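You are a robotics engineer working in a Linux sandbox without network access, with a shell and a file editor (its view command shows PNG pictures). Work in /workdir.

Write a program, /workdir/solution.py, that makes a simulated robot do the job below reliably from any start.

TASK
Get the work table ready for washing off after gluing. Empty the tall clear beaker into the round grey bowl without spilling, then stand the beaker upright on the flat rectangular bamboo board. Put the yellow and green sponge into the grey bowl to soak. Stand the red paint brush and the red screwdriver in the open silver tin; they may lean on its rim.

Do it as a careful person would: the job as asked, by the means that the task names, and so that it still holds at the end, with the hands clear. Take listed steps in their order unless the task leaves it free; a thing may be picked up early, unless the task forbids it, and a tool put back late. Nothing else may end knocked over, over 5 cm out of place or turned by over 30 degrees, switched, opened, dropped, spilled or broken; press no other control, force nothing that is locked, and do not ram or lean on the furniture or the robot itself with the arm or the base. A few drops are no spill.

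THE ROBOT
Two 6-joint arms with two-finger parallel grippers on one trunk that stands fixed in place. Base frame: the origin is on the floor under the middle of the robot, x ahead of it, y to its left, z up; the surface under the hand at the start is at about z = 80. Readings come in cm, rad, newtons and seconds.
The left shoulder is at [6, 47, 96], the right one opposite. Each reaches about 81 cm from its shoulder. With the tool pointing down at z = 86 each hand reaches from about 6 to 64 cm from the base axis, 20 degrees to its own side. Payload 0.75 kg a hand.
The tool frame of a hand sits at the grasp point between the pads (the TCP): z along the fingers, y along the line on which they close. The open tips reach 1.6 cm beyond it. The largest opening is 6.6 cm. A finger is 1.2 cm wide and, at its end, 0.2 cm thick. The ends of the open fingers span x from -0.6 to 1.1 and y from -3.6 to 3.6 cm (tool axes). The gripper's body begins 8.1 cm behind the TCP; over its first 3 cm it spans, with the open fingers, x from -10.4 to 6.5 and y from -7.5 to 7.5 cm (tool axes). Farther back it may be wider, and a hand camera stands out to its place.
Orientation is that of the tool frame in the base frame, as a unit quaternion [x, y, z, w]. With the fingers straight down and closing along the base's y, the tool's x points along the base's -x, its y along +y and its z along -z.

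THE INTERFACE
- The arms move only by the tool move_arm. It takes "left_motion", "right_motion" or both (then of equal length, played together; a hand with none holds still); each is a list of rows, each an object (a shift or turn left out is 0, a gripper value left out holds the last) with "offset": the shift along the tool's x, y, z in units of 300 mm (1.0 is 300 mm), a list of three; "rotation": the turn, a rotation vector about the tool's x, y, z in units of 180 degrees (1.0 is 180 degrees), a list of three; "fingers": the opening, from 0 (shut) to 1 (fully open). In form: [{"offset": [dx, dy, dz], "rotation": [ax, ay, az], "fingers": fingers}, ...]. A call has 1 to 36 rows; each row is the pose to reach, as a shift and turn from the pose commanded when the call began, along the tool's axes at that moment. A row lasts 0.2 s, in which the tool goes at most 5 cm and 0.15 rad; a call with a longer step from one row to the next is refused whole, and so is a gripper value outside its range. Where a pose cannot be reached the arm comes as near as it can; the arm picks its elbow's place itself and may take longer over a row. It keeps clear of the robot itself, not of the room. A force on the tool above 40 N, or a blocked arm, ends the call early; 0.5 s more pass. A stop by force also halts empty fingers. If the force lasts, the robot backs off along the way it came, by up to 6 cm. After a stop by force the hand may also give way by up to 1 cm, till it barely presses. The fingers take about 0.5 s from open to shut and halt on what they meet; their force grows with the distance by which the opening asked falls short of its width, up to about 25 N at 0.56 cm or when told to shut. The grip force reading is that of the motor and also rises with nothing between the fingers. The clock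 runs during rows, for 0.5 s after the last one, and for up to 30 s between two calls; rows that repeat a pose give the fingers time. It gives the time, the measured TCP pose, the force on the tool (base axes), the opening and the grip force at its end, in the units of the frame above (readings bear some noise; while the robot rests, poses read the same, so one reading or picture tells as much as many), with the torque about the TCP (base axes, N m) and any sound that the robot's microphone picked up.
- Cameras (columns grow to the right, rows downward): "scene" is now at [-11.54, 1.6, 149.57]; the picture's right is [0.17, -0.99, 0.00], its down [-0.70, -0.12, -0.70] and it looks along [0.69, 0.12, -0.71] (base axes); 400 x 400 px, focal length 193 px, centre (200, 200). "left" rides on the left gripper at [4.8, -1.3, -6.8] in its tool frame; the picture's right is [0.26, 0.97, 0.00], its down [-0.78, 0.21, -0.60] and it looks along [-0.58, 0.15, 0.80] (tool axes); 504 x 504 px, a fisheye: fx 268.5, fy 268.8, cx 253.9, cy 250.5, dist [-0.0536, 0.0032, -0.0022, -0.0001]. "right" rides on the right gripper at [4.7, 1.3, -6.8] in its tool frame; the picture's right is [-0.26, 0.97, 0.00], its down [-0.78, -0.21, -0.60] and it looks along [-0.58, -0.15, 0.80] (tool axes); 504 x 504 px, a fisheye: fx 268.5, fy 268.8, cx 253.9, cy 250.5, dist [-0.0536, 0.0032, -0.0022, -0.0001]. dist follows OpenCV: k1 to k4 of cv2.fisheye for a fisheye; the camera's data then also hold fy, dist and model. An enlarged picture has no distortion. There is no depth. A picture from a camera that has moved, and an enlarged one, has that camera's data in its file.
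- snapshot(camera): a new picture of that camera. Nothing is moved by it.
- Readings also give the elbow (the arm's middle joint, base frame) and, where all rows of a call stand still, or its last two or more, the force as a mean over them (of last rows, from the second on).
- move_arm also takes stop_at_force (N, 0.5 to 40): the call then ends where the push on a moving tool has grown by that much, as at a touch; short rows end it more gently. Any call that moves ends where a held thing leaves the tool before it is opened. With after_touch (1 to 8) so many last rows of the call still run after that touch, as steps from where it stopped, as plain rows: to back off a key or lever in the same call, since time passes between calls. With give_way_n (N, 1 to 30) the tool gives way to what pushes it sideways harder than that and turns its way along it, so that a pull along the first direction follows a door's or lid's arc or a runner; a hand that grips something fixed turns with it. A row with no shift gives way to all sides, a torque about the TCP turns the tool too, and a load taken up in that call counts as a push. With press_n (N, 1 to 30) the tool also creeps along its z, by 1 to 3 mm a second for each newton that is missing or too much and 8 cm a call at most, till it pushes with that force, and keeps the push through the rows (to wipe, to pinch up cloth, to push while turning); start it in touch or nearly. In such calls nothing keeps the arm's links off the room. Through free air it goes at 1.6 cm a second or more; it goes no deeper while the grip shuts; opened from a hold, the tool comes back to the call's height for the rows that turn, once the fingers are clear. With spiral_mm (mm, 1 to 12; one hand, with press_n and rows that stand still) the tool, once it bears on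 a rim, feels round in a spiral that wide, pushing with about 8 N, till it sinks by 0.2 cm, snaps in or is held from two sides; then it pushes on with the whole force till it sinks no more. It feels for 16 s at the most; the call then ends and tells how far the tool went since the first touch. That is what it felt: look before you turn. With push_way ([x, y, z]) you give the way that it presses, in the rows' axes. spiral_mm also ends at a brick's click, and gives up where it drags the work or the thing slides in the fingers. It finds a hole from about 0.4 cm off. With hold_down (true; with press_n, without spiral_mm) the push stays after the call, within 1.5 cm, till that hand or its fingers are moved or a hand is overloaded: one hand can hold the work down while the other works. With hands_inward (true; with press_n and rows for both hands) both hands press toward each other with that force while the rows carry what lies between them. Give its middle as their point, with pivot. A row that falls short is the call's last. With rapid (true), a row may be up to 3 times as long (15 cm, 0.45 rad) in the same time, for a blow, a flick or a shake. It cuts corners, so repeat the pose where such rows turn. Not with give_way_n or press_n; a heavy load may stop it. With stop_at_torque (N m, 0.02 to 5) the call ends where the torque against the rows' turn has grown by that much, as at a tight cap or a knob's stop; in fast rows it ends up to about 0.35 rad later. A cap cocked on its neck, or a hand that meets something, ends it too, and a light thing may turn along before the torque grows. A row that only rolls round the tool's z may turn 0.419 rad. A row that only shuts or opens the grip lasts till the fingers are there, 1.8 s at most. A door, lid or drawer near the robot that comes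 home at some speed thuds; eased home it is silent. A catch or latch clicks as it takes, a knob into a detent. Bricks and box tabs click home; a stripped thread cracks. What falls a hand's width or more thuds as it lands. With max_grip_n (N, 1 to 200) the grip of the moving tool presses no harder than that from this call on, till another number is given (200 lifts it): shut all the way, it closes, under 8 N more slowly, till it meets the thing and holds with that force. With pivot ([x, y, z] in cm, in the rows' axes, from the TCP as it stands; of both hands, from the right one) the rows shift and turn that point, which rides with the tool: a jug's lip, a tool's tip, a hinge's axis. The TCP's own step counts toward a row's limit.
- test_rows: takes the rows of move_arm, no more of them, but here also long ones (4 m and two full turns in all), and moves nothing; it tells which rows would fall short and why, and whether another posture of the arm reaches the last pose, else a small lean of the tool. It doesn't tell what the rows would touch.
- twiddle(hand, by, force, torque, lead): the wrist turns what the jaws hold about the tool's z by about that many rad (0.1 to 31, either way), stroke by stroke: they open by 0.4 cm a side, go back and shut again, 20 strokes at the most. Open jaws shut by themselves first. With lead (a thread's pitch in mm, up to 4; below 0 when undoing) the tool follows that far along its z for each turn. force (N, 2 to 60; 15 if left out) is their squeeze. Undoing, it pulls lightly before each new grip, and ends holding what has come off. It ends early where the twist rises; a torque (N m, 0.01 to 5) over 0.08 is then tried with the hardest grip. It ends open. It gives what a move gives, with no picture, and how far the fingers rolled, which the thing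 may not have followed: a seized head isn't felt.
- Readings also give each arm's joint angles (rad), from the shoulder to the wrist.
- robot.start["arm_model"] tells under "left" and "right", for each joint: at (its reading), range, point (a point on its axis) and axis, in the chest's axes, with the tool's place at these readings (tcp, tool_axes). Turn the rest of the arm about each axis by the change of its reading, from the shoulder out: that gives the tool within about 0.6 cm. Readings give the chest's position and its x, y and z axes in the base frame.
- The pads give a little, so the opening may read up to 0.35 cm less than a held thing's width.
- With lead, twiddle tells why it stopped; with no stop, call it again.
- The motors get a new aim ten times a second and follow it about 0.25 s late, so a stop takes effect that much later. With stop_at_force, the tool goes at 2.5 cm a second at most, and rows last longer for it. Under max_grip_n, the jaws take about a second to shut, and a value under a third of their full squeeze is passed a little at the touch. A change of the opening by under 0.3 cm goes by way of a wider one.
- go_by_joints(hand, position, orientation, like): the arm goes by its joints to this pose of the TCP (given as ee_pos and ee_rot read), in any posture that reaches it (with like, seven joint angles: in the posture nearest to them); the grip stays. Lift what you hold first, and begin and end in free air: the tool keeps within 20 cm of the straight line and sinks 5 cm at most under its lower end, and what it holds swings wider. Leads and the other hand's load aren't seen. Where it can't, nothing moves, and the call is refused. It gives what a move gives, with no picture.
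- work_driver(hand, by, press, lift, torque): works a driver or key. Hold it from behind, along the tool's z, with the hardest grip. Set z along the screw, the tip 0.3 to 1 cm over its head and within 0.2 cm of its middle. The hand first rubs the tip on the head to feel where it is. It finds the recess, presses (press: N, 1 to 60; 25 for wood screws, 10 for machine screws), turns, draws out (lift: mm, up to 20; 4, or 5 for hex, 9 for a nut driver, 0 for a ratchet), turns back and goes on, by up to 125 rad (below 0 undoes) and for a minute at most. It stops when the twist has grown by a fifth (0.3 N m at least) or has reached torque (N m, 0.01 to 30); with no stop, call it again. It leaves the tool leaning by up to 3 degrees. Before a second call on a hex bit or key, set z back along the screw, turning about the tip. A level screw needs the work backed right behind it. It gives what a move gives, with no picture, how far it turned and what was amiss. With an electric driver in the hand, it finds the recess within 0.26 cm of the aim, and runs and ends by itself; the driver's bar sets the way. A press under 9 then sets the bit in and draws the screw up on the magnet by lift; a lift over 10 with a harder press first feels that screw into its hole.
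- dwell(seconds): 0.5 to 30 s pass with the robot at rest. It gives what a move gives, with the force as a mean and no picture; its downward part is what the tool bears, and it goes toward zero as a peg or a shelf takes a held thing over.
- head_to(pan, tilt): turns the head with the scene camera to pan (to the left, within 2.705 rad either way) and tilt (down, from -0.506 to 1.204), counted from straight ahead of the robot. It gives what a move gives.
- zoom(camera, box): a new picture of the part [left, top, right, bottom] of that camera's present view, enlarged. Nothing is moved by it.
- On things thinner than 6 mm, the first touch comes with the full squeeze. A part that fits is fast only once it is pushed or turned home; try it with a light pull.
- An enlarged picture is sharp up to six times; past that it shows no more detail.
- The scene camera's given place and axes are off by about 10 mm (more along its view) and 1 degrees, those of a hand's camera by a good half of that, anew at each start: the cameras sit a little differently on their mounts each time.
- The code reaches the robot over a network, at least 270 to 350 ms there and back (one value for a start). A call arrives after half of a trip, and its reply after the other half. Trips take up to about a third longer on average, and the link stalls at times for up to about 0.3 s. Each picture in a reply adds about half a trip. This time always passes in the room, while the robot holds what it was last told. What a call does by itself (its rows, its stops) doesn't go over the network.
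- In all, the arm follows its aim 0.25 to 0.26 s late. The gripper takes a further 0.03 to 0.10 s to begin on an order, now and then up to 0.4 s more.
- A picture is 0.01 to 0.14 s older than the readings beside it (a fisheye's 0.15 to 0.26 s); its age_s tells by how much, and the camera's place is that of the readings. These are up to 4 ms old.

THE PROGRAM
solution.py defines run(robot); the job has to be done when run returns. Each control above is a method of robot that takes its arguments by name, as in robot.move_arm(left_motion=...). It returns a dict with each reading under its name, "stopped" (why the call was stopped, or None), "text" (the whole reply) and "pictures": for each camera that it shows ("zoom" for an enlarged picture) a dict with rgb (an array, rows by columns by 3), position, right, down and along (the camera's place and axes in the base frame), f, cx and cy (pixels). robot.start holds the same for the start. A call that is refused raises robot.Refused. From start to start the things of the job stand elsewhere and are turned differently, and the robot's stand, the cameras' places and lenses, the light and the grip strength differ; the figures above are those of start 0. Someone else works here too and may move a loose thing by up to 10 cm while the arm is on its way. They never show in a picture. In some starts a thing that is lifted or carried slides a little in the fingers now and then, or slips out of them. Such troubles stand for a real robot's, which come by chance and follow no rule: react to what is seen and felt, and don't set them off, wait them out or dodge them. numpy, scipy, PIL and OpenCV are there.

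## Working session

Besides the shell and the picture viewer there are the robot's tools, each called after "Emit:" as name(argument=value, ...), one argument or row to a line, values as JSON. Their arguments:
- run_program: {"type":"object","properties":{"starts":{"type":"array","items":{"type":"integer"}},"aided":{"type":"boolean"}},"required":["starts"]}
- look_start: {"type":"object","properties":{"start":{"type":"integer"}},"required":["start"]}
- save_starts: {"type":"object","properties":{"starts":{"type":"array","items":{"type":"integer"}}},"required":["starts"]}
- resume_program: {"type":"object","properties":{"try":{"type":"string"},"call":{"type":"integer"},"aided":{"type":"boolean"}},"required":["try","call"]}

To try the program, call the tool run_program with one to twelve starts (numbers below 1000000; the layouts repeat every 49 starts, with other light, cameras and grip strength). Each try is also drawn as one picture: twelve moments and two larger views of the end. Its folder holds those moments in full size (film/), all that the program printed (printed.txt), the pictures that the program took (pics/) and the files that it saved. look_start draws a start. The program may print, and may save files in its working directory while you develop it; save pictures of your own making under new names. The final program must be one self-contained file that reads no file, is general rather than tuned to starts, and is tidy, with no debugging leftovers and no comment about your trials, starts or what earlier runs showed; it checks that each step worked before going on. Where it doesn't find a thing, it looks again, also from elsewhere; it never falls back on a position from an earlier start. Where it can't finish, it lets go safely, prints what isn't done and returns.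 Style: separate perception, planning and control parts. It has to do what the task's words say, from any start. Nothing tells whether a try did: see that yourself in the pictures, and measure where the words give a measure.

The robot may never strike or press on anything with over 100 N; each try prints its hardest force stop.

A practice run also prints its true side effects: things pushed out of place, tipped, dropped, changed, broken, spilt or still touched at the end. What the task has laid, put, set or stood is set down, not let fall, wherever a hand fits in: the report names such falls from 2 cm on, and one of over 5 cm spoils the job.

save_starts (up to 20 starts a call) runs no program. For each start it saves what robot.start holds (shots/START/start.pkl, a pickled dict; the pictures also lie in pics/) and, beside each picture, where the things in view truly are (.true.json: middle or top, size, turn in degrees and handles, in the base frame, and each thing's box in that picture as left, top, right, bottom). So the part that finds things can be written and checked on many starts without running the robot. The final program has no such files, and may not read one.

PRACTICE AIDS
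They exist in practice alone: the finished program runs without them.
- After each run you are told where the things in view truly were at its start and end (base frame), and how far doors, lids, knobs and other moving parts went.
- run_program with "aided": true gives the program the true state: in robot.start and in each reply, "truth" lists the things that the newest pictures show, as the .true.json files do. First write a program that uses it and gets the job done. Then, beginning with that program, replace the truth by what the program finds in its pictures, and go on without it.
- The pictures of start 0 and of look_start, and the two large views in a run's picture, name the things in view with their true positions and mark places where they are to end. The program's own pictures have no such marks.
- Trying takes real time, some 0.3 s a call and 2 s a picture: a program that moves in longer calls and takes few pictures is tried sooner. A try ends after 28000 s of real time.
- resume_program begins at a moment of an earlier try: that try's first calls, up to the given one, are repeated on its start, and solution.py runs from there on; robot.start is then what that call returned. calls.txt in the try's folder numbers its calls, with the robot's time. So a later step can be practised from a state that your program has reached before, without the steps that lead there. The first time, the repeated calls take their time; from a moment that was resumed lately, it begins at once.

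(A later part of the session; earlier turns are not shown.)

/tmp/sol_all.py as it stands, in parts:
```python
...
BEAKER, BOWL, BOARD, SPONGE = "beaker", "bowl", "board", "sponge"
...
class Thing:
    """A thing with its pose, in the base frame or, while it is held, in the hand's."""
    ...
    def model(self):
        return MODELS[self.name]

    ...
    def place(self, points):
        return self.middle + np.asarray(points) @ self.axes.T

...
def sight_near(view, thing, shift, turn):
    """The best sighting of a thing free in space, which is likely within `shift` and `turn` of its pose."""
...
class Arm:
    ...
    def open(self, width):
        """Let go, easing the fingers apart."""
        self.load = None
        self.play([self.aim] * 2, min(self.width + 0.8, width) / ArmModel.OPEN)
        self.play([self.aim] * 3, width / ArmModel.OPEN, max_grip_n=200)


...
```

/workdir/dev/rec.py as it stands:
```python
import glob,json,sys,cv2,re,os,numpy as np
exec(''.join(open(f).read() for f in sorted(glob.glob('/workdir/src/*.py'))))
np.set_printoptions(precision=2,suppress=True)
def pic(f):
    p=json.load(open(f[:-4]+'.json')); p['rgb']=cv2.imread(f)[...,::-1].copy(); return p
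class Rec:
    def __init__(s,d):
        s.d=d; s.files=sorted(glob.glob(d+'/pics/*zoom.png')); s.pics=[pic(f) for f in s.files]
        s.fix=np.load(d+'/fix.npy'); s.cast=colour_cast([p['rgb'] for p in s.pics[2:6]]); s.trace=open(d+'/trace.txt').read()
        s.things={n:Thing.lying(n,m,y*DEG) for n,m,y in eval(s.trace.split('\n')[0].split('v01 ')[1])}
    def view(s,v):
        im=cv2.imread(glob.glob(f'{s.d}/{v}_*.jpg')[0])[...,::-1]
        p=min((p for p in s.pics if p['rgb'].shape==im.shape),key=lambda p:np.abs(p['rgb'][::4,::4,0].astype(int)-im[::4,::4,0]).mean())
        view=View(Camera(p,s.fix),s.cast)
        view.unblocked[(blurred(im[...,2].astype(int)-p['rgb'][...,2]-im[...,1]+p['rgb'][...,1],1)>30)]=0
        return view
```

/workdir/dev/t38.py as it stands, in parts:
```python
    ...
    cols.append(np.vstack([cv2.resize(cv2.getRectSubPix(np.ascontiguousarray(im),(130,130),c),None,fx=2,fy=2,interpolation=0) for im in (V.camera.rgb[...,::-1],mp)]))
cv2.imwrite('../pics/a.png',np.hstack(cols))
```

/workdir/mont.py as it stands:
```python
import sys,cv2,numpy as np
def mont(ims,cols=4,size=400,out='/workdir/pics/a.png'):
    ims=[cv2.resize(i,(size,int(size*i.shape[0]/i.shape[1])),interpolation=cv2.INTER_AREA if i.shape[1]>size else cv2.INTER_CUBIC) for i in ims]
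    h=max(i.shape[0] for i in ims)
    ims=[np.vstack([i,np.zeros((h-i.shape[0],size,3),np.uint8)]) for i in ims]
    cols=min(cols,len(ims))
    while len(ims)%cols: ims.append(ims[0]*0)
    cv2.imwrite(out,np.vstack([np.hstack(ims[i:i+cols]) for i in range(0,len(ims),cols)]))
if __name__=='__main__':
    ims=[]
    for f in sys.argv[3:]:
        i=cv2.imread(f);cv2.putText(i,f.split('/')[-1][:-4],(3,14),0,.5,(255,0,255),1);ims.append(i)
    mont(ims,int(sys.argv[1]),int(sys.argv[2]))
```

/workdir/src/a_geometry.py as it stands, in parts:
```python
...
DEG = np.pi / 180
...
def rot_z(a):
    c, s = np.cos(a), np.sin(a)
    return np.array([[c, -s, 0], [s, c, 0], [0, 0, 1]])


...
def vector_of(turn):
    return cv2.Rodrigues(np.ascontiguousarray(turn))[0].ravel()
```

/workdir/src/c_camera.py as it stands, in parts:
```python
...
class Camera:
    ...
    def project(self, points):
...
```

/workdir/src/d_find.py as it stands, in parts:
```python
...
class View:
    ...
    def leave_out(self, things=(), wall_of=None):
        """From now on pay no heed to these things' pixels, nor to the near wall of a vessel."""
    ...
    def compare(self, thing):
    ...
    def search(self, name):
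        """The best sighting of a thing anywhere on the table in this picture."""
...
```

Emit:
run_program(
  starts=[3013,3012,3008,3002],
  aided=true,
)

```text
start 3013: the program ran to its end; ended at 150 s after 80 calls; force stops 0; side effects: none; picture: runs/055_start3013/film.png
truly, at the start (base frame, cm): tall plastic beaker middle [35.1, 18.8, 86.0], turned 68.0 degrees; grey water bowl middle [55.0, 25.0, 83.0], turned -90.0 degrees; bamboo panel middle [35.4, 36.3, 80.9], turned 88.0 degrees; sponge middle [49.9, 8.5, 81.6]; paint brush middle [46.2, -17.3, 80.6], turned 11.0 degrees; brush tin middle [45.6, -7.4, 84.2], turned -140.0 degrees; red screwdriver middle [54.6, -36.1, 81.1], turned -71.0 degrees
truly, at the end (base frame, cm): tall plastic beaker middle [35.1, 35.8, 87.9], turned 92.0 degrees; grey water bowl middle [55.1, 25.3, 83.0], turned -90.0 degrees; bamboo panel middle [35.4, 36.3, 80.9], turned 88.0 degrees; sponge middle [55.8, 25.8, 82.0]; paint brush middle [46.2, -17.3, 80.6], turned 11.0 degrees; brush tin middle [45.6, -7.4, 84.2], turned -140.0 degrees; red screwdriver middle [54.6, -36.1, 81.1], turned -71.0 degrees; front parallel clamp handle middle [31.3, 67.7, 84.4], turned to 0.0 degrees (shut -2880.0, open 2880.0)
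truly, parts that move: long trigger clamp jaw slides from 0 (shut) to 610 (open) mm: 444.8 at the start, 444.8 to 444.8 on the way, 444.8 at the end; front parallel clamp handle turns from -2880 (shut) to 2880 (open) degrees: 0 at the start, 0 to 0 on the way, 0 at the end; green trigger clamp jaw slides from 0 (shut) to 150 (open) mm: 120 at the start, 120 to 120 on the way, 120 at the end; green trigger clamp trigger turns from 0 (shut) to 22 (open) degrees: -0 at the start, -0 to -0 on the way, -0 at the end; green trigger clamp release button slides from 0 (shut) to 5 (open) mm: -0 at the start, -0 to -0 on the way, -0 at the end; front parallel clamp release button slides from 0 (shut) to 5 (open) mm: -0 at the start, -0 to -0 on the way, -0 at the end; front parallel clamp jaw slides from 0 (shut) to 600 (open) mm: 444.9 at the start, 444.9 to 444.9 on the way, 444.9 at the end
The job is done.

start 3012: the program ran to its end; ended at 175 s after 77 calls; force stops 0; side effects: none; picture: runs/055_start3012/film.png
truly, at the start (base frame, cm): tall plastic beaker middle [38.8, 15.9, 86.0], turned -91.0 degrees; grey water bowl middle [60.0, 20.0, 83.0], turned -90.0 degrees; bamboo panel middle [43.8, 39.6, 80.9], turned 177.0 degrees; sponge middle [45.8, 2.6, 81.6]; paint brush middle [45.4, -19.1, 80.6], turned 39.0 degrees; brush tin middle [58.0, -14.0, 84.2], turned -90.0 degrees; grey sander stand middle [76.7, 171.6, 37.5], turned -90.0 degrees; red screwdriver middle [39.3, -33.0, 81.1], turned -135.0 degrees
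truly, at the end (base frame, cm): tall plastic beaker middle [43.9, 38.6, 87.9], turned -47.0 degrees; grey water bowl middle [59.6, 20.5, 83.0], turned -92.0 degrees; bamboo panel middle [43.8, 39.6, 80.9], turned 177.0 degrees; sponge middle [60.4, 20.5, 82.0]; paint brush middle [45.4, -19.1, 80.6], turned 39.0 degrees; brush tin middle [58.0, -14.0, 84.2], turned -90.0 degrees; grey sander stand middle [76.7, 171.6, 37.5], turned -90.0 degrees; red screwdriver middle [39.3, -33.0, 81.1], turned -135.0 degrees; long trigger clamp release button middle [31.3, 66.7, 108.1], slid to -0.0 (shut 0.0, open 0.5); long trigger clamp jaw middle [31.3, 72.9, 107.8], slid to 44.48 (shut 0.0, open 61.0); front parallel clamp handle middle [36.3, 62.7, 84.4], turned to 0.0 degrees (shut -2880.0, open 2880.0); side parallel clamp jaw middle [27.0, 72.4, 88.6], slid to 62.63 (shut 0.0, open 66.0)
truly, parts that move: long trigger clamp trigger turns from 0 (shut) to 22 (open) degrees: -0 at the start, -0 to -0 on the way, -0 at the end; long trigger clamp jaw slides from 0 (shut) to 610 (open) mm: 444.8 at the start, 444.8 to 444.8 on the way, 444.8 at the end; front parallel clamp handle turns from -2880 (shut) to 2880 (open) degrees: 0 at the start, 0 to 0 on the way, 0 at the end; side parallel clamp release button slides from 0 (shut) to 5 (open) mm: -0 at the start, -0 to -0 on the way, -0 at the end; front parallel clamp release button slides from 0 (shut) to 5 (open) mm: -0 at the start, -0 to -0 on the way, -0 at the end; side parallel clamp jaw slides from 0 (shut) to 660 (open) mm: 626.3 at the start, 626.3 to 626.3 on the way, 626.3 at the end; long trigger clamp release button slides from 0 (shut) to 5 (open) mm: -0 at the start, -0 to -0 on the way, -0 at the end;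 green trigger clamp jaw slides from 0 (shut) to 150 (open) mm: 120 at the start, 120 to 120 on the way, 120 at the end
The job is done.

start 3008: the program ran to its end; ended at 144 s after 73 calls; force stops 0; side effects: none; picture: runs/055_start3008/film.png
truly, at the start (base frame, cm): tall plastic beaker middle [38.4, 20.1, 86.0], turned 123.0 degrees; grey water bowl middle [55.0, 25.0, 83.0], turned -90.0 degrees; bamboo panel middle [43.0, 40.0, 80.9], turned 0.0 degrees; sponge middle [40.1, 8.6, 81.6]; paint brush middle [33.3, -18.8, 80.6], turned 91.0 degrees; brush tin middle [49.3, -9.7, 84.2], turned 29.0 degrees; red screwdriver middle [53.0, -24.8, 81.1], turned 62.0 degrees
truly, at the end (base frame, cm): tall plastic beaker middle [43.3, 39.7, 87.9], turned 155.0 degrees; grey water bowl middle [55.0, 25.0, 83.0], turned -90.0 degrees; bamboo panel middle [43.0, 40.0, 80.9], turned 0.0 degrees; sponge middle [54.8, 25.3, 82.0]; paint brush middle [33.3, -18.8, 80.6], turned 91.0 degrees; brush tin middle [49.3, -9.7, 84.2], turned 29.0 degrees; red screwdriver middle [53.0, -24.8, 81.1], turned 62.0 degrees; front parallel clamp handle middle [31.3, 67.7, 84.4], turned to 0.0 degrees (shut -2880.0, open 2880.0)
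truly, parts that move: front parallel clamp handle turns from -2880 (shut) to 2880 (open) degrees: 0 at the start, 0 to 0 on the way, 0 at the end; green trigger clamp jaw slides from 0 (shut) to 150 (open) mm: 120 at the start, 120 to 120 on the way, 120 at the end; green trigger clamp trigger turns from 0 (shut) to 22 (open) degrees: -0 at the start, -0 to -0 on the way, -0 at the end; green trigger clamp release button slides from 0 (shut) to 5 (open) mm: -0 at the start, -0 to -0 on the way, -0 at the end
The job is done.

start 3002: the program ran to its end; ended at 160 s after 79 calls; force stops 0; side effects: none; picture: runs/055_start3002/film.png
truly, at the start (base frame, cm): tall plastic beaker middle [41.3, 20.2, 86.0], turned 127.0 degrees; grey water bowl middle [60.0, 25.0, 83.0], turned -90.0 degrees; bamboo panel middle [54.2, 42.9, 80.9], turned -7.0 degrees; sponge middle [52.5, 3.1, 81.6]; paint brush middle [43.0, 2.1, 80.6], turned -91.0 degrees; brush tin middle [54.4, -14.4, 84.2], turned -155.0 degrees; red screwdriver middle [45.2, -29.4, 81.1], turned -177.0 degrees
truly, at the end (base frame, cm): tall plastic beaker middle [53.7, 43.1, 87.9], turned -179.0 degrees; grey water bowl middle [60.0, 25.1, 83.0], turned -90.0 degrees; bamboo panel middle [54.2, 42.9, 80.9], turned -7.0 degrees; sponge middle [60.2, 26.0, 82.0]; paint brush middle [43.0, 2.1, 80.6], turned -91.0 degrees; brush tin middle [54.4, -14.4, 84.2], turned -155.0 degrees; grey sander stand middle [76.7, 176.6, 37.5], turned -90.0 degrees; red screwdriver middle [45.2, -29.4, 81.1], turned -177.0 degrees
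truly, parts that move: long trigger clamp jaw slides from 0 (shut) to 610 (open) mm: 444.8 at the start, 444.8 to 444.8 on the way, 444.8 at the end; green trigger clamp jaw slides from 0 (shut) to 150 (open) mm: 120 at the start, 120 to 120 on the way, 120 at the end; green trigger clamp trigger turns from 0 (shut) to 22 (open) degrees: -0 at the start, -0 to -0 on the way, -0 at the end; green trigger clamp release button slides from 0 (shut) to 5 (open) mm: -0 at the start, -0 to -0 on the way, -0 at the end; front parallel clamp handle turns from -2880 (shut) to 2880 (open) degrees: 0 at the start, 0 to 0 on the way, 0 at the end; front parallel clamp release button slides from 0 (shut) to 5 (open) mm: -0 at the start, -0 to -0 on the way, -0 at the end
The job is done.
```

```bash
cd /workdir; for d in runs/055_*; do echo $d; python3 - $d <<'EOF'
import sys,re
L=[l.strip() for l in open(sys.argv[1]+'/trace.txt') if l.startswith(('  m','   BOWL'))]
last=None
for a,b in zip(L[::2],L[1::2]):
    pos=b.split(')')[0][:30]
    if (last and pos!=last) or 'open<let_go<soak' in a: print(re.sub(' +',' ',a)[:190],'\n    ',re.sub(' +',' ',b)[:170])
    last=pos
EOF
done; python3 mont.py 4 400 runs/055_*/v*_rel.jpg
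```

```text
runs/055_start3002
m l 146.1 open<let_go<soak_sponge [60.3 24.9 83.9] err [-0.26 0.08 -0.55] F [-5. 2. 3.] w 6.0 1.5 sp 53.9 ([60.6, 25.8, 82.4], None, None, None) 
     BOWL ([60.0, 25.0, 83.0], -90.0, 0, [80.0, 86.0]) tcp [60.08 24.99 83.31] z [ 0.34 0.15 -0.93] y [ 0.38 -0.92 -0.01] None
m l 147.7 open<let_go<soak_sponge [60.3 24.9 83.9] err [-0.25 0.09 -0.56] F [-6. 3. 3.] w 6.61 0.0 sp 53.9 ([60.5, 25.7, 82.0], None, None, None) 
     BOWL ([60.0, 25.1, 83.0], -90.0, 0, [80.0, 86.0]) tcp [60.09 25. 83.3 ] z [ 0.34 0.15 -0.93] y [ 0.38 -0.92 -0.01] None
runs/055_start3008
m l 131.5 open<let_go<soak_sponge [55.1 24.8 83. ] err [-0.09 0.28 -0.3 ] F [-9. 4. 3.] w 5.98 2.1 sp 54.3 ([54.7, 25.3, 82.1], None, None, None) 
     BOWL ([55.0, 25.0, 83.0], -90.0, 0, [80.0, 86.0]) tcp [55.03 25.05 82.65] z [-0.01 0.01 -1. ] y [0.41 0.91 0. ] None
m l 133.1 open<let_go<soak_sponge [55.1 24.8 83. ] err [-0.11 0.25 -0.33] F [-9. 4. 3.] w 6.58 0.2 sp 54.2 ([54.7, 25.3, 82.0], None, None, None) 
     BOWL ([55.0, 25.0, 83.0], -90.0, 0, [80.0, 86.0]) tcp [55.01 25.02 82.62] z [-0.01 0. -1. ] y [0.41 0.91 0. ] None
runs/055_start3012
m l 160.1 open<let_go<soak_sponge [60.3 19.9 83.9] err [-0.05 0.27 -0.38] F [-2. 2. 3.] w 6.0 0.8 sp 54.2 ([60.4, 20.5, 82.1], None, None, None) 
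     BOWL ([59.7, 20.3, 83.0], -91.0, 0, [80.0, 86.0]) tcp [60.27 20.22 83.49] z [ 0.39 0.03 -0.92] y [ 0.06 -1. -0.01] None
m l 161.6 open<let_go<soak_sponge [60.3 19.9 83.9] err [-0.07 0.3 -0.41] F [-12. 6. 2.] w 6.61 0.1 sp 54.1 ([60.4, 20.5, 82.0], None, None, None) 
     BOWL ([59.6, 20.5, 83.0], -92.0, 0, [80.0, 86.0]) tcp [60.25 20.25 83.46] z [ 0.39 0.03 -0.92] y [ 0.06 -1. -0.01] None
runs/055_start3013
m l 137.5 open<let_go<soak_sponge [55.6 24.8 83.8] err [-0.01 0.05 -0.14] F [ 6. -3. 6.] w 6.16 0.4 sp 48.7 ([55.8, 25.6, 82.9], None, None, None) 
     BOWL ([55.0, 25.0, 83.0], -90.0, 0, [80.0, 86.0]) tcp [55.63 24.8 83.69] z [ 0.28 -0.13 -0.95] y [ 0.41 0.91 -0.01] None
m l 139.1 open<let_go<soak_sponge [55.6 24.8 83.8] err [-0.05 0.03 -0.2 ] F [ 4. -2. 6.] w 6.56 0.1 sp 48.6 ([55.8, 25.5, 82.0], None, None, None) 
     BOWL ([55.0, 25.2, 83.0], -90.0, 0, [80.0, 86.0]) tcp [55.59 24.78 83.63] z [ 0.28 -0.13 -0.95] y [ 0.41 0.91 -0. ] None
m l 144.6 move<soak_sponge<put_away [55.6 24.8 94.8] err [ 0.15 -0.03 0.42] F [-1. -1. -9.] w 6.56 0.0 sp 51.5 ([55.8, 25.8, 82.0], None, None, None) 
     BOWL ([55.1, 25.3, 83.0], -90.0, 0, [80.0, 86.0]) tcp [55.79 24.72 95.2 ] z [ 0.29 -0.14 -0.95] y [ 0.41 0.91 -0.01] None
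```

View /workdir/pics/a.png

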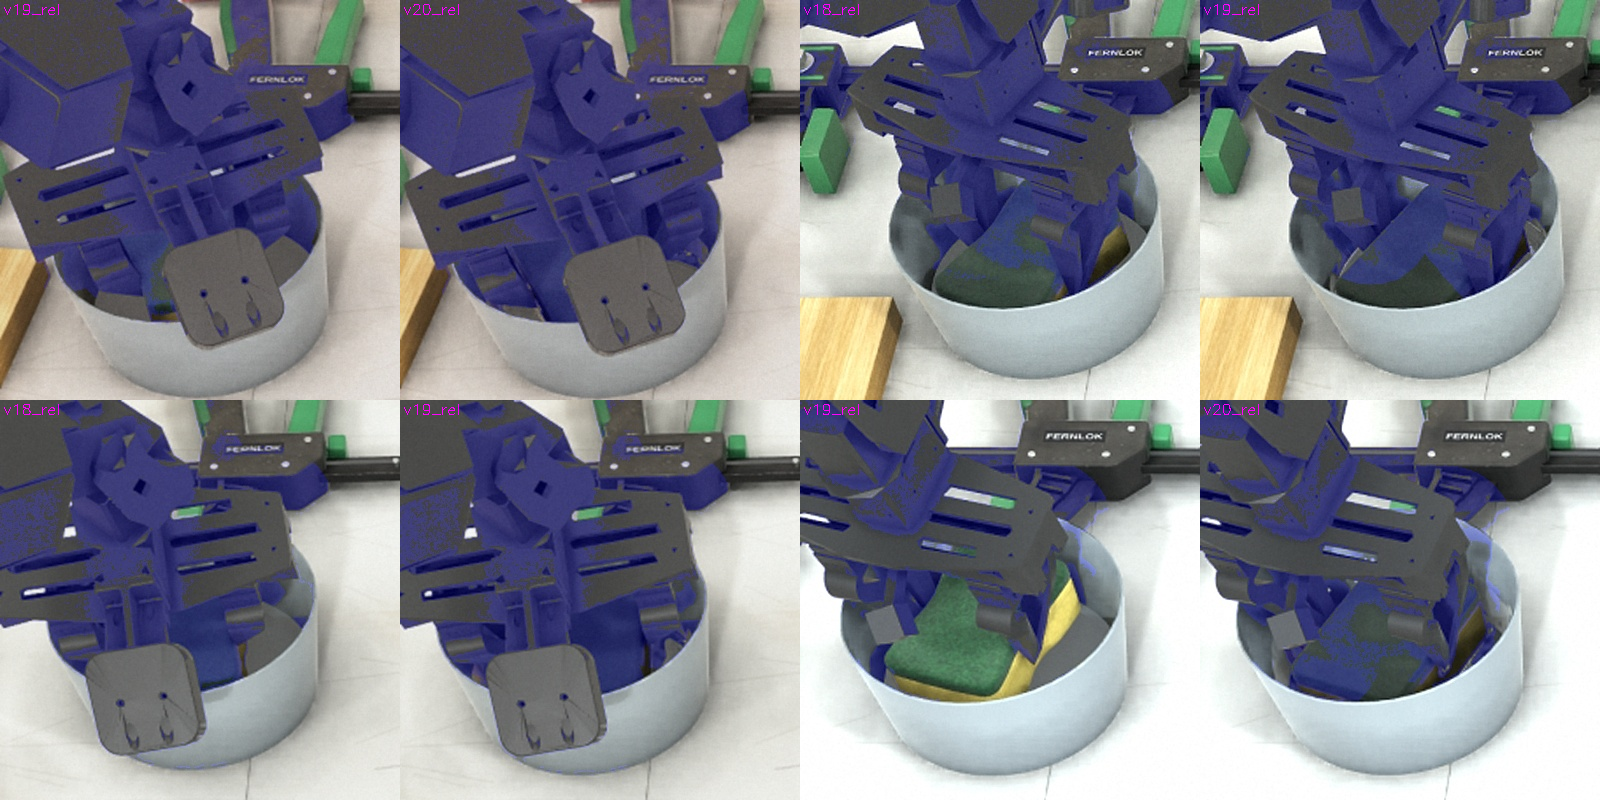

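```bash
cd /workdir/dev; cat > t40.py <<'EOF'
from rec import *
ims=[]
f=lambda s:np.array(list(map(float,s.replace(',',' ').split())))
for d in sorted(glob.glob('../runs/055_*')):
    r=Rec(d); L=r.trace.split('\n')
    for i,l in enumerate(L):
        if l.startswith('   held sponge'):
            v=re.search(r' (v\d+)',L[i-1])[1]; m=re.search(r'\[(.*?)\] \(\[(.*?)\]',l); yaw=int(re.search(r'(-?\d+)\)$',L[i-2])[1])
            if 'stayed' in L[i-1]: continue
            h=Thing(SPONGE,f(m[1]),rot_z(yaw*DEG)); V=r.view(v); V.leave_out()
            s=sight_near(V,h,[0.8,0.8,0.25],np.array([3,8,4])*DEG)
            print(d[8:],v,'true-read',f(m[2])-h.middle,'seen-read',s.thing.middle-h.middle,'%.2f->%.2f %.2f'%(V.compare(h).match,s.match,s.seen),vector_of(h.axes.T@s.thing.axes)/DEG)
            im=V.camera.rgb[...,::-1].copy(); im[...,0][V.unblocked==0]|=64
            for c,p in h.model.parts: cv2.polylines(im,[cv2.convexHull(np.round(V.camera.project(s.thing.place(p))*16).astype(np.int32))],True,(255,255,0),1,cv2.LINE_AA,4)
            ims.append(cv2.resize(im[20:220,100:300],None,fx=2,fy=2))
cv2.imwrite('../pics/a.png',np.hstack(ims))
EOF
python3 t40.py; cat t22.py; cd ..; timeout 400 python3 dev/t22.py | tail -50 | cut -c1-100 | awk 'NR%3==0'
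```

```text
055_start3002 v17 true-read [ 0.11  0.5  -0.12] seen-read [1.17 0.91 0.01] 0.33->0.48 0.36 [-0.38 14.7  -0.7 ]
055_start3008 v16 true-read [-0.03  0.18  0.2 ] seen-read [ 0.23  0.51 -0.26] 0.80->0.86 0.71 [ 0.52  0.   -0.8 ]
055_start3012 v16 true-read [-0.29  0.06 -0.48] seen-read [-1.08 -0.01  0.01] 0.46->0.54 0.70 [ 3.34 -2.8   2.45]
055_start3013 v17 true-read [0.13 0.7  0.21] seen-read [0.26 0.76 0.1 ] 0.59->0.85 0.68 [-1.05 -4.9   1.25]
from t5 import *
from multiprocessing import Pool
def one(s):
    try: T=true_things(things(s))
    except KeyError as e: return f'{s} no truth'
    S=scene_of(T);P=Planner(S,arms);old=S.things[BEAKER];S.bare|=(old.distance(S.CELLS)<=5)&~S.clutter;S.things[BEAKER]=Thing.lying(BEAKER,T[BOARD].middle,on=81.9)
    n,use,out=SPONGE,P.into_bowl,'';t0=time.process_time()
    p=P.fetch(S.things[n],use)
    while p and (p.hauls or not use(p.arm,p.load)) and len(out)<4:
        if p.hauls: S.things[n]=S.things[n].nudged(at_height(p.goal[0]-p.arm.pose(p.postures[-2])[0],0));out+='H'
        else: r=P.onto_table(p.arm,p.load,use);S.things[n]=p.load.in_room(*r.goal);out+='R'
        p=P.fetch(S.things[n],use)
    if not p or p.hauls or not use(p.arm,p.load): return f'{s} FAIL {out}'
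    u=use(p.arm,p.load);m,r=u.arm.balls(u.postures[-1],6.6);gap=(T[BOWL].distance(m)-r).min();sp_=p.load.in_room(*u.goal)
    return (f'{s} {T[BOWL].middle[:2]} {out} {lean(p)} > {lean(u)} gap {gap:.1f} z {sp_.middle[2]:.1f} q5 {u.postures[-1][5]:.1f} {time.process_time()-t0:.0f}s') if gap<1.3 or p.cost>4 or len(sys.argv)>1 else f'{s}:{gap:.1f}'
if __name__=='__main__':
    r=Pool(2).map(one,list(map(int,sys.argv[1:])) or range(49),1)
    print('\n'.join(x for x in r if len(x)>7)); print(' '.join(x for x in r if len(x)<=7))
13 [60. 25.]  l(30,0)4.7 s55.2 > l(22,0)1.6 s55.0 gap 1.2 z 82.9 q5 -2.1 5s
44 [60. 20.]  l(-24,0)4.0 s55.8 > l(-24,0)1.3 s55.0 gap 1.0 z 83.0 q5 0.0 9s
```

View /workdir/pics/a.png

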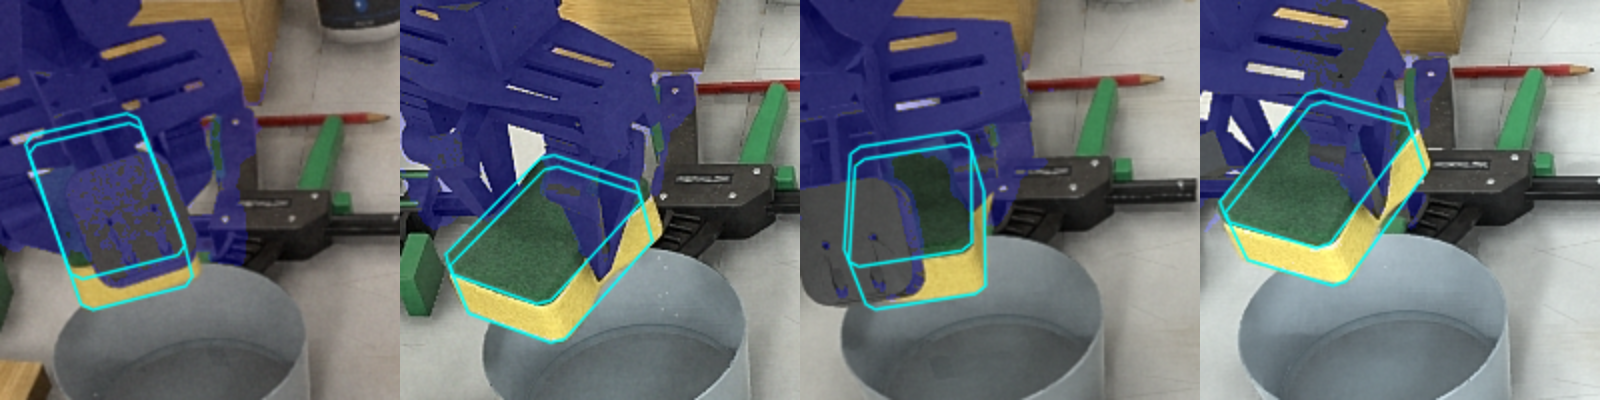

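```bash
cd /workdir; wc -l src/*; cat src/h_job.py
```

```text
   76 src/a_geometry.py
  194 src/b_models.py
  165 src/c_camera.py
  199 src/d_find.py
  119 src/e_scene.py
  149 src/e_z_eyes.py
  371 src/f_plan.py
  168 src/g_control.py
  382 src/h_job.py
 1823 total


# ======================================================================================
# The job
# ======================================================================================

class Job:
    TRIES = 5

    def __init__(self, robot):
        self.robot = robot
        self.arms = {side: Arm(robot, side) for side in ("left", "right")}
        self.eyes = Eyes(robot, list(self.arms.values()))
        self.scene = Scene()
        self.planner = Planner(self.scene, [arm.model for arm in self.arms.values()])
        self.watcher = None                     # the free arm, while its camera is aimed at the tin
        self.poured = False

    # ---- looking ----

    @property
    def held(self):
        return [arm.held for arm in self.arms.values() if arm.load]

    def look(self, points):
        """Look at these places and bring the scene up to date. Gives the views and what has moved."""
        views = self.eyes.head_views(points)
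        return views, self.scene.update(views, self.held)

    def survey(self):
        self.scene.map_table(self.look(Eyes.TILES)[0])

    def search_by_head(self, pan):
        for arm in self.arms.values():
            self.step_aside(arm)
        if pan is not None:
            self.eyes.turn_head(pan)
        self.survey()

    def search_by_hand(self, y):
        """Look down on a part of the table with the camera of a free hand."""
        arm, point = self.arms["left" if y > 0 else "right"], np.array([34.0, y, TABLE + 32])
        if arm.load is None:
            self.travel(arm, arm.model.joints(point, rot_y(np.pi + 10 * DEG)), ArmModel.OPEN)
            self.scene.update(self.eyes.wide_views(arm, self.scene.things.values()), self.held, by_hand=True)
            self.search_by_head(None)

    def need(self, *names):
        """See to it that these things are found: with the arms aside, the head turned, or a hand's camera."""
        searches = ([(self.search_by_head, pan) for pan in (None, None, 0.12, -0.12, 0.0)]
                    + [(self.search_by_hand, y) for y in (15, -15, 35, -35)])
        while missing := [name for name in names if name not in self.scene.things]:
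            if not searches:
                raise Trouble("not found: the " + " and the ".join(missing))
            search, where = searches.pop(0)
            search(where)

    def unmoved(self, name):
        """Whether this thing and its neighbours are still where the plan takes them to be."""
        return not self.look([self.scene.things[name].middle])[1]

    def stayed(self, thing):
        """Whether a thing at the hand is still in its place, but for a nudge."""
        self.look([thing.middle])
        return thing.name in self.scene.things and self.scene.things[thing.name].apart_from(thing) < 2.5

    def tin_views(self, name, height):
        """Views of a tool at the tin, from the head and from the watching hand."""
        tin = self.scene.things[TIN]
        views = self.eyes.head_views([tin.middle + height * UP], 0.18)
        if self.watcher:
            views += self.eyes.side_views(self.watcher, tin.middle + 8 * UP, tin)
        for view in views:
            view.leave_out([tool for tool in self.scene.contents(TIN) if tool.name != name], wall_of=tin)
        return views

    def in_place(self, name):
        """Whether a new picture shows a thing in or on its holder."""
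        self.need(HOLDER[name])
        views, _ = self.look([self.scene.things[HOLDER[name]].middle])
        holder = self.scene.things.get(HOLDER[name])
        if holder is None:
            return False
        if name == BEAKER:
            return paling_by(views[0], self.scene.things[BEAKER], holder) > 0.12
        if name == SPONGE:
            return share_of_bowl(views[0], holder) > 0.45
        views[0].leave_out(self.scene.contents(TIN))
        tin = views[0].refine(holder, 3)
        if tin.seen > 0.5 and tin.thing.apart_from(holder) < 2:
            self.scene.things[TIN] = tin.thing
        seen = sight_in_tin(self.tin_views(name, 6), name, self.scene.things[TIN])
        self.scene.things[name] = seen.thing
        return seen.match > 0.45 and seen.match * seen.seen > 0.065

    def confirm(self, name):
        """Check that a thing is where it was put, with the arms aside if it is not seen at once."""
        if self.in_place(name):
            return
        for arm in sorted(self.arms.values(), key=lambda arm: arm is self.watcher):
            self.step_aside(arm)
            if self.in_place(name):
                return
        self.scene.stowed.remove(name)
        del self.scene.things[name]
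        raise Trouble(f"the {name} is not seen at the {HOLDER[name]}")

    # ---- moving ----

    def other(self, arm):
        return self.arms["right" if arm.side == "left" else "left"]

    def travel(self, arm, q, width=None):
        way = self.planner.route(arm.model, arm.aim, q, width or arm.width, arm.load)
        if arm is self.watcher:
            self.watcher = None
        arm.move(way, STEADY if arm.load else BRISK, width)

    def step_aside(self, arm):
        """Take an arm out of the view of the table; a load keeps its slant."""
        if arm.load is None:
            goal = arm.rest
        else:
            tcp, axes = arm.model.pose(np.append(arm.rest[0], arm.aim[1:]))
            goal = arm.model.joints(arm.model.pose(arm.rest)[0] + at_height(ArmModel.HAND * axes[:, 2], 0), axes)
        if goal is not None and np.abs(goal - arm.aim).max() > 0.01:
            self.travel(arm, goal, None if arm.load else ArmModel.OPEN)

    def bring(self, arm, use, target):
        """Carry the load to the first posture of its plan, following the target if that is moved."""
        for _ in range(self.TRIES):
            self.need(target)
            plan = use(arm.model, arm.load)
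            if plan is None:
                raise Trouble(f"the {target} can't be reached with the {arm.load.name} as it is held")
            self.travel(arm, plan.postures[0])
            if self.unmoved(target):
                return plan
        raise Trouble(f"the {target} keeps moving")

    def take(self, name, use):
        """Get a thing into a hand in a way that suits `use`, bringing it elsewhere first if need be."""
        for _ in range(2 * self.TRIES):
            for arm in self.arms.values():
                if arm.load and use(arm.model, arm.load):
                    return arm
                if arm.load:
                    self.lay_down(arm, self.planner.onto_table(arm.model, arm.load, use))
            self.need(name, HOLDER[name], *[BOWL] * (not self.poured))
            plan = self.planner.fetch(self.scene.things[name], use)
            if plan is None:
                raise Trouble(f"there is no free grip on the {name}")
            (self.haul if plan.hauls else self.pick_up)(self.scene.things[name], plan)
        raise Trouble(f"the {name} keeps moving")

    def haul(self, thing, plan):
        """Slide a thing nearer under the fingertips, and see where it has got to."""
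        arm = self.arms[plan.arm.side]
        self.step_aside(self.other(arm))
        self.travel(arm, plan.postures[0], plan.width)
        if self.unmoved(thing.name):
            arm.move(plan.postures[1:], SLOW)
            arm.shift(9 * UP, STEADY)
            self.step_aside(arm)
            del self.scene.things[thing.name]
            self.survey()

    def pick_up(self, thing, plan):
        """Grip and lift a thing, unless something is seen to have moved on the way to it."""
        arm, name = self.arms[plan.arm.side], thing.name
        self.step_aside(self.other(arm))
        high = plan.above(HOVER[name])
        self.travel(arm, high[0], plan.width)
        if not self.unmoved(name):
            return
        if name == SPONGE:
            self.eyes.hand_view(arm)
        arm.move(high[1:], STEADY)
        there = self.unmoved(name) and (name != SPONGE or self.straddle(arm, thing, plan))
        thin = name in (BRUSH, DRIVER)
        if there:
            arm.shift((plan.goal[0][2] + 1.2 * thin - arm.aimed[0][2]) * UP)
        if not there or not (name == SPONGE or self.stayed(thing)):
            arm.shift((plan.goal[0][2] + HOVER[name] - arm.aimed[0][2]) * UP)
            arm.move(high[::-1], STEADY)
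            return
        if thin:
            arm.touch_down(2.4)
        self.scene.things.pop(name, None)
        arm.grip(plan.load)
        arm.shift(HOVER[name] * UP)
        arm.move(high[-2::-1], STEADY)

    def straddle(self, arm, thing, plan):
        """Get the fingertips past the edges of a thing that only just fits between them, if it is there.

        The hand comes down canted and to one side, and the lower finger nudges the thing on while the other sinks.
        """
        across = unit(np.cross(UP, plan.cant))
        along = np.cross(UP, across)
        planned = (thing.middle - plan.goal[0] - ArmModel.TIP * plan.goal[1][:, 2]) @ along
        arm.shift(NUDGE[0] * across, turn=plan.cant)
        for _ in range(3):
            view = self.eyes.hand_view(arm)
            if view is None:
                break
            seen = sight_near(view, view.refine(thing, 2).thing, [0.8, 0.8, 0.4], np.array([3, 3, 5]) * DEG)
            way = seen.thing.place(thing.axes.T @ UP * (thing.top - thing.middle[2])) - arm.tips
            aside, ahead = way @ across + NUDGE[0], way @ along - planned
            askew = wrap(seen.thing.yaw + np.pi / 2 - bearing(arm.axes[:, 1]), np.pi)
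            if seen.match < 0.35 or abs(aside) > 2 or abs(ahead) > 3 or abs(askew) > 20 * DEG:
                return False
            if abs(aside) < 0.25 and abs(ahead) < 0.8 and abs(askew) < 4 * DEG:
                break
            arm.shift(0.8 * (aside * across + ahead * along) - 0.05 * UP, turn=askew * UP)
        arm.shift((thing.top + 0.2 + 0.6 * abs(arm.axes[2, 0]) - arm.tips[2]) * UP)
        arm.shift((NUDGE[1] - NUDGE[0]) * across - 0.1 * UP, (0.25, 0.04))
        arm.shift((NUDGE[2] - NUDGE[1]) * across - 1.0 * UP, (0.25, 0.04), -plan.cant)
        return True

    def let_go(self, arm, plan, press, holder=None):
        """Lower the load by its plan till it rests (`press` cm beyond at most) and open."""
        standing = arm.load.in_room(*plan.goal).axes[2, 0] < -0.7
        nose = [arm.load.half[0] * standing, 0, 0]
        for q in [*plan.postures[1:-2:1 if standing else 2], plan.postures[-2]][0 if standing else 1:]:
            tcp, axes = arm.model.pose(q)
            drift = at_height(arm.load.in_room(tcp, axes).place(nose) - arm.held.place(nose), 0)
            arm.shift(drift * (np.linalg.norm(drift) > 0.2) + (tcp[2] - arm.aimed[0][2]) * UP)
            if arm.lag > 0.9:
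                break
        short = arm.tcp[2] - plan.goal[0][2]
        blocked = short > (4.5 if arm.load.name == BEAKER else 3.0)
        if blocked or (holder and not self.stayed(holder)):
            arm.move(plan.above(min(short + 0.5, 10))[::-1], SLOW)
            raise Trouble(f"the {arm.load.name} met something" if blocked else f"the {holder.name} was moved")
        arm.touch_down(short + press)
        if holder:
            self.scene.stow(arm.held)
        arm.open(plan.width)

    def lay_down(self, arm, plan):
        if plan is None:
            raise Trouble(f"there is no free place to lay the {arm.load.name} down")
        self.travel(arm, plan.postures[0])
        self.let_go(arm, plan, 1.2)
        arm.move(plan.postures[-2::-1], STEADY)
        self.step_aside(arm)
        self.survey()

    # ---- the steps ----

    def get_ready(self):
        for arm in self.arms.values():
            arm.jump(arm.rest)
        self.eyes.turn_head(0.0)
        self.survey()

    def empty_beaker(self):
        arm = self.take(BEAKER, self.planner.pour_and_stand)
        plan = self.bring(arm, self.planner.pour, BOWL)
        arm.move(plan.postures[1:3], SLOW)
        if not self.unmoved(BOWL):
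            arm.move(plan.postures[1::-1], SLOW)
            raise Trouble("the bowl was moved")
        arm.move(plan.postures[3:], POURING)
        arm.play([arm.aim] * 10)
        upended = arm.held.axes[2, 2] < -0.2
        arm.move(plan.postures[-2::-1], (1.0, 0.05))
        if not upended:
            raise Trouble("the beaker was not tipped far enough to run empty")
        self.poured = True

    def stand_beaker(self, name):
        arm = self.take(name, self.planner.onto_board)
        plan = self.bring(arm, self.planner.onto_board, BOARD)
        self.let_go(arm, plan, 1.2, self.scene.things[BOARD])
        arm.move(plan.postures[-2::-1], (1.0, 0.05))

    def soak_sponge(self, name):
        arm = self.take(name, self.planner.into_bowl)
        plan = self.bring(arm, self.planner.into_bowl, BOWL)
        self.let_go(arm, plan, 0.0, self.scene.things[BOWL])
        for _ in range(self.TRIES):
            arm.move(plan.postures[-2::-1], SLOW)
            if self.in_place(name):
                return
            arm.move(plan.postures[1:], SLOW)       # setting it down again frees it from a fingertip
        raise Trouble("the sponge does not stay in the bowl")

    def stand_tool(self, name):
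        arm = self.take(name, self.planner.into_tin)
        free = self.other(arm)
        self.bring(arm, self.planner.into_tin, TIN)
        post = self.planner.lookout(free.model, self.scene.things[TIN].middle + 8 * UP, bearing(arm.axes[:, 2]))
        if post:
            self.travel(free, post.postures[0], ArmModel.OPEN)
            self.watcher = free
        plan = self.aim_tool(arm)
        self.let_go(arm, plan, 0.3, self.scene.things[TIN])
        arm.shift(-5 * unit(arm.axes[:, 2] - 0.3 * UP))
        arm.shift(10 * UP, STEADY)

    def aim_tool(self, arm):
        """See how a tool truly hangs and bring it over the tin, looking again after a large correction."""
        gripped = arm.load
        nose = [gripped.half[0], 0, 0]
        for _ in range(3):
            before = arm.load.place(nose)
            seen = sight_held(self.tin_views(gripped.name, 12), gripped, arm.tcp, arm.axes)
            if seen.match > 0.5 and seen.seen > 0.3:
                arm.load = seen.thing.in_hand(arm.tcp, arm.axes)
            plan = self.bring(arm, self.planner.into_tin, TIN)
            if np.linalg.norm(arm.load.place(nose) - before) < 2:
                break
        return plan

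    def put_away(self, name, handle):
        if name not in self.scene.stowed:
            handle(name)
        self.confirm(name)

    def look_over(self):
        for arm in self.arms.values():
            if arm is not self.watcher:
                self.step_aside(arm)
        for name in (BRUSH, SPONGE, BEAKER):
            if name not in self.scene.stowed:
                raise Trouble(f"the {name} has not stayed at the {HOLDER[name]}")
            self.confirm(name)

    # ---- when a step fails ----

    def recover(self):
        """Get the hands up and free, and find out anew what lies where."""
        readings = self.robot.dwell(seconds=0.5)
        for arm in self.arms.values():
            arm.read(readings)
            if arm.empty and np.abs(arm.aim - arm.rest).max() > 0.01:
                if arm.load and self.scene.over_holder(arm.held) and self.poured:
                    self.scene.stow(arm.held)
                loose = min(arm.width + 2 * (arm.squeeze > 1), ArmModel.OPEN)
                arm.open(grip_on(arm.load).gape if arm.load else loose)
                arm.shift(np.clip(TABLE + 20 - arm.tcp[2], 0, 11) * UP, STEADY)
                self.step_aside(arm)
        if self.eyes.fix is not None:
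            self.survey()

    def attempt(self, action):
        try:
            action()
            return True
        except (Trouble, self.robot.Refused) as trouble:
            print(f"Trouble: {trouble}.")
            return False

    def clear_hand(self, arm):
        if arm.load:
            self.lay_down(arm, self.planner.onto_table(arm.model, arm.load))
        self.step_aside(arm)

    def run(self):
        steps = [("look over the table", self.get_ready),
                 ("empty the beaker into the bowl", self.empty_beaker),
                 ("stand the beaker on the board", lambda: self.put_away(BEAKER, self.stand_beaker)),
                 ("put the sponge into the bowl", lambda: self.put_away(SPONGE, self.soak_sponge)),
                 ("stand the paint brush in the tin", lambda: self.put_away(BRUSH, self.stand_tool)),
                 ("stand the screwdriver in the tin", lambda: self.put_away(DRIVER, self.stand_tool)),
                 ("see that everything has stayed in place", self.look_over)]
        tries = 0
        while steps and tries < self.TRIES:
            if self.attempt(steps[0][1]):
                steps, tries = steps[1:], 0
            else:
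                tries += 1
                self.attempt(self.recover)
        for arm in self.arms.values():
            self.attempt(lambda: self.clear_hand(arm))
        print("Not done: " + "; ".join(title for title, _ in steps) + "." if steps else "The job is done.")


def run(robot):
    Job(robot).run()
```

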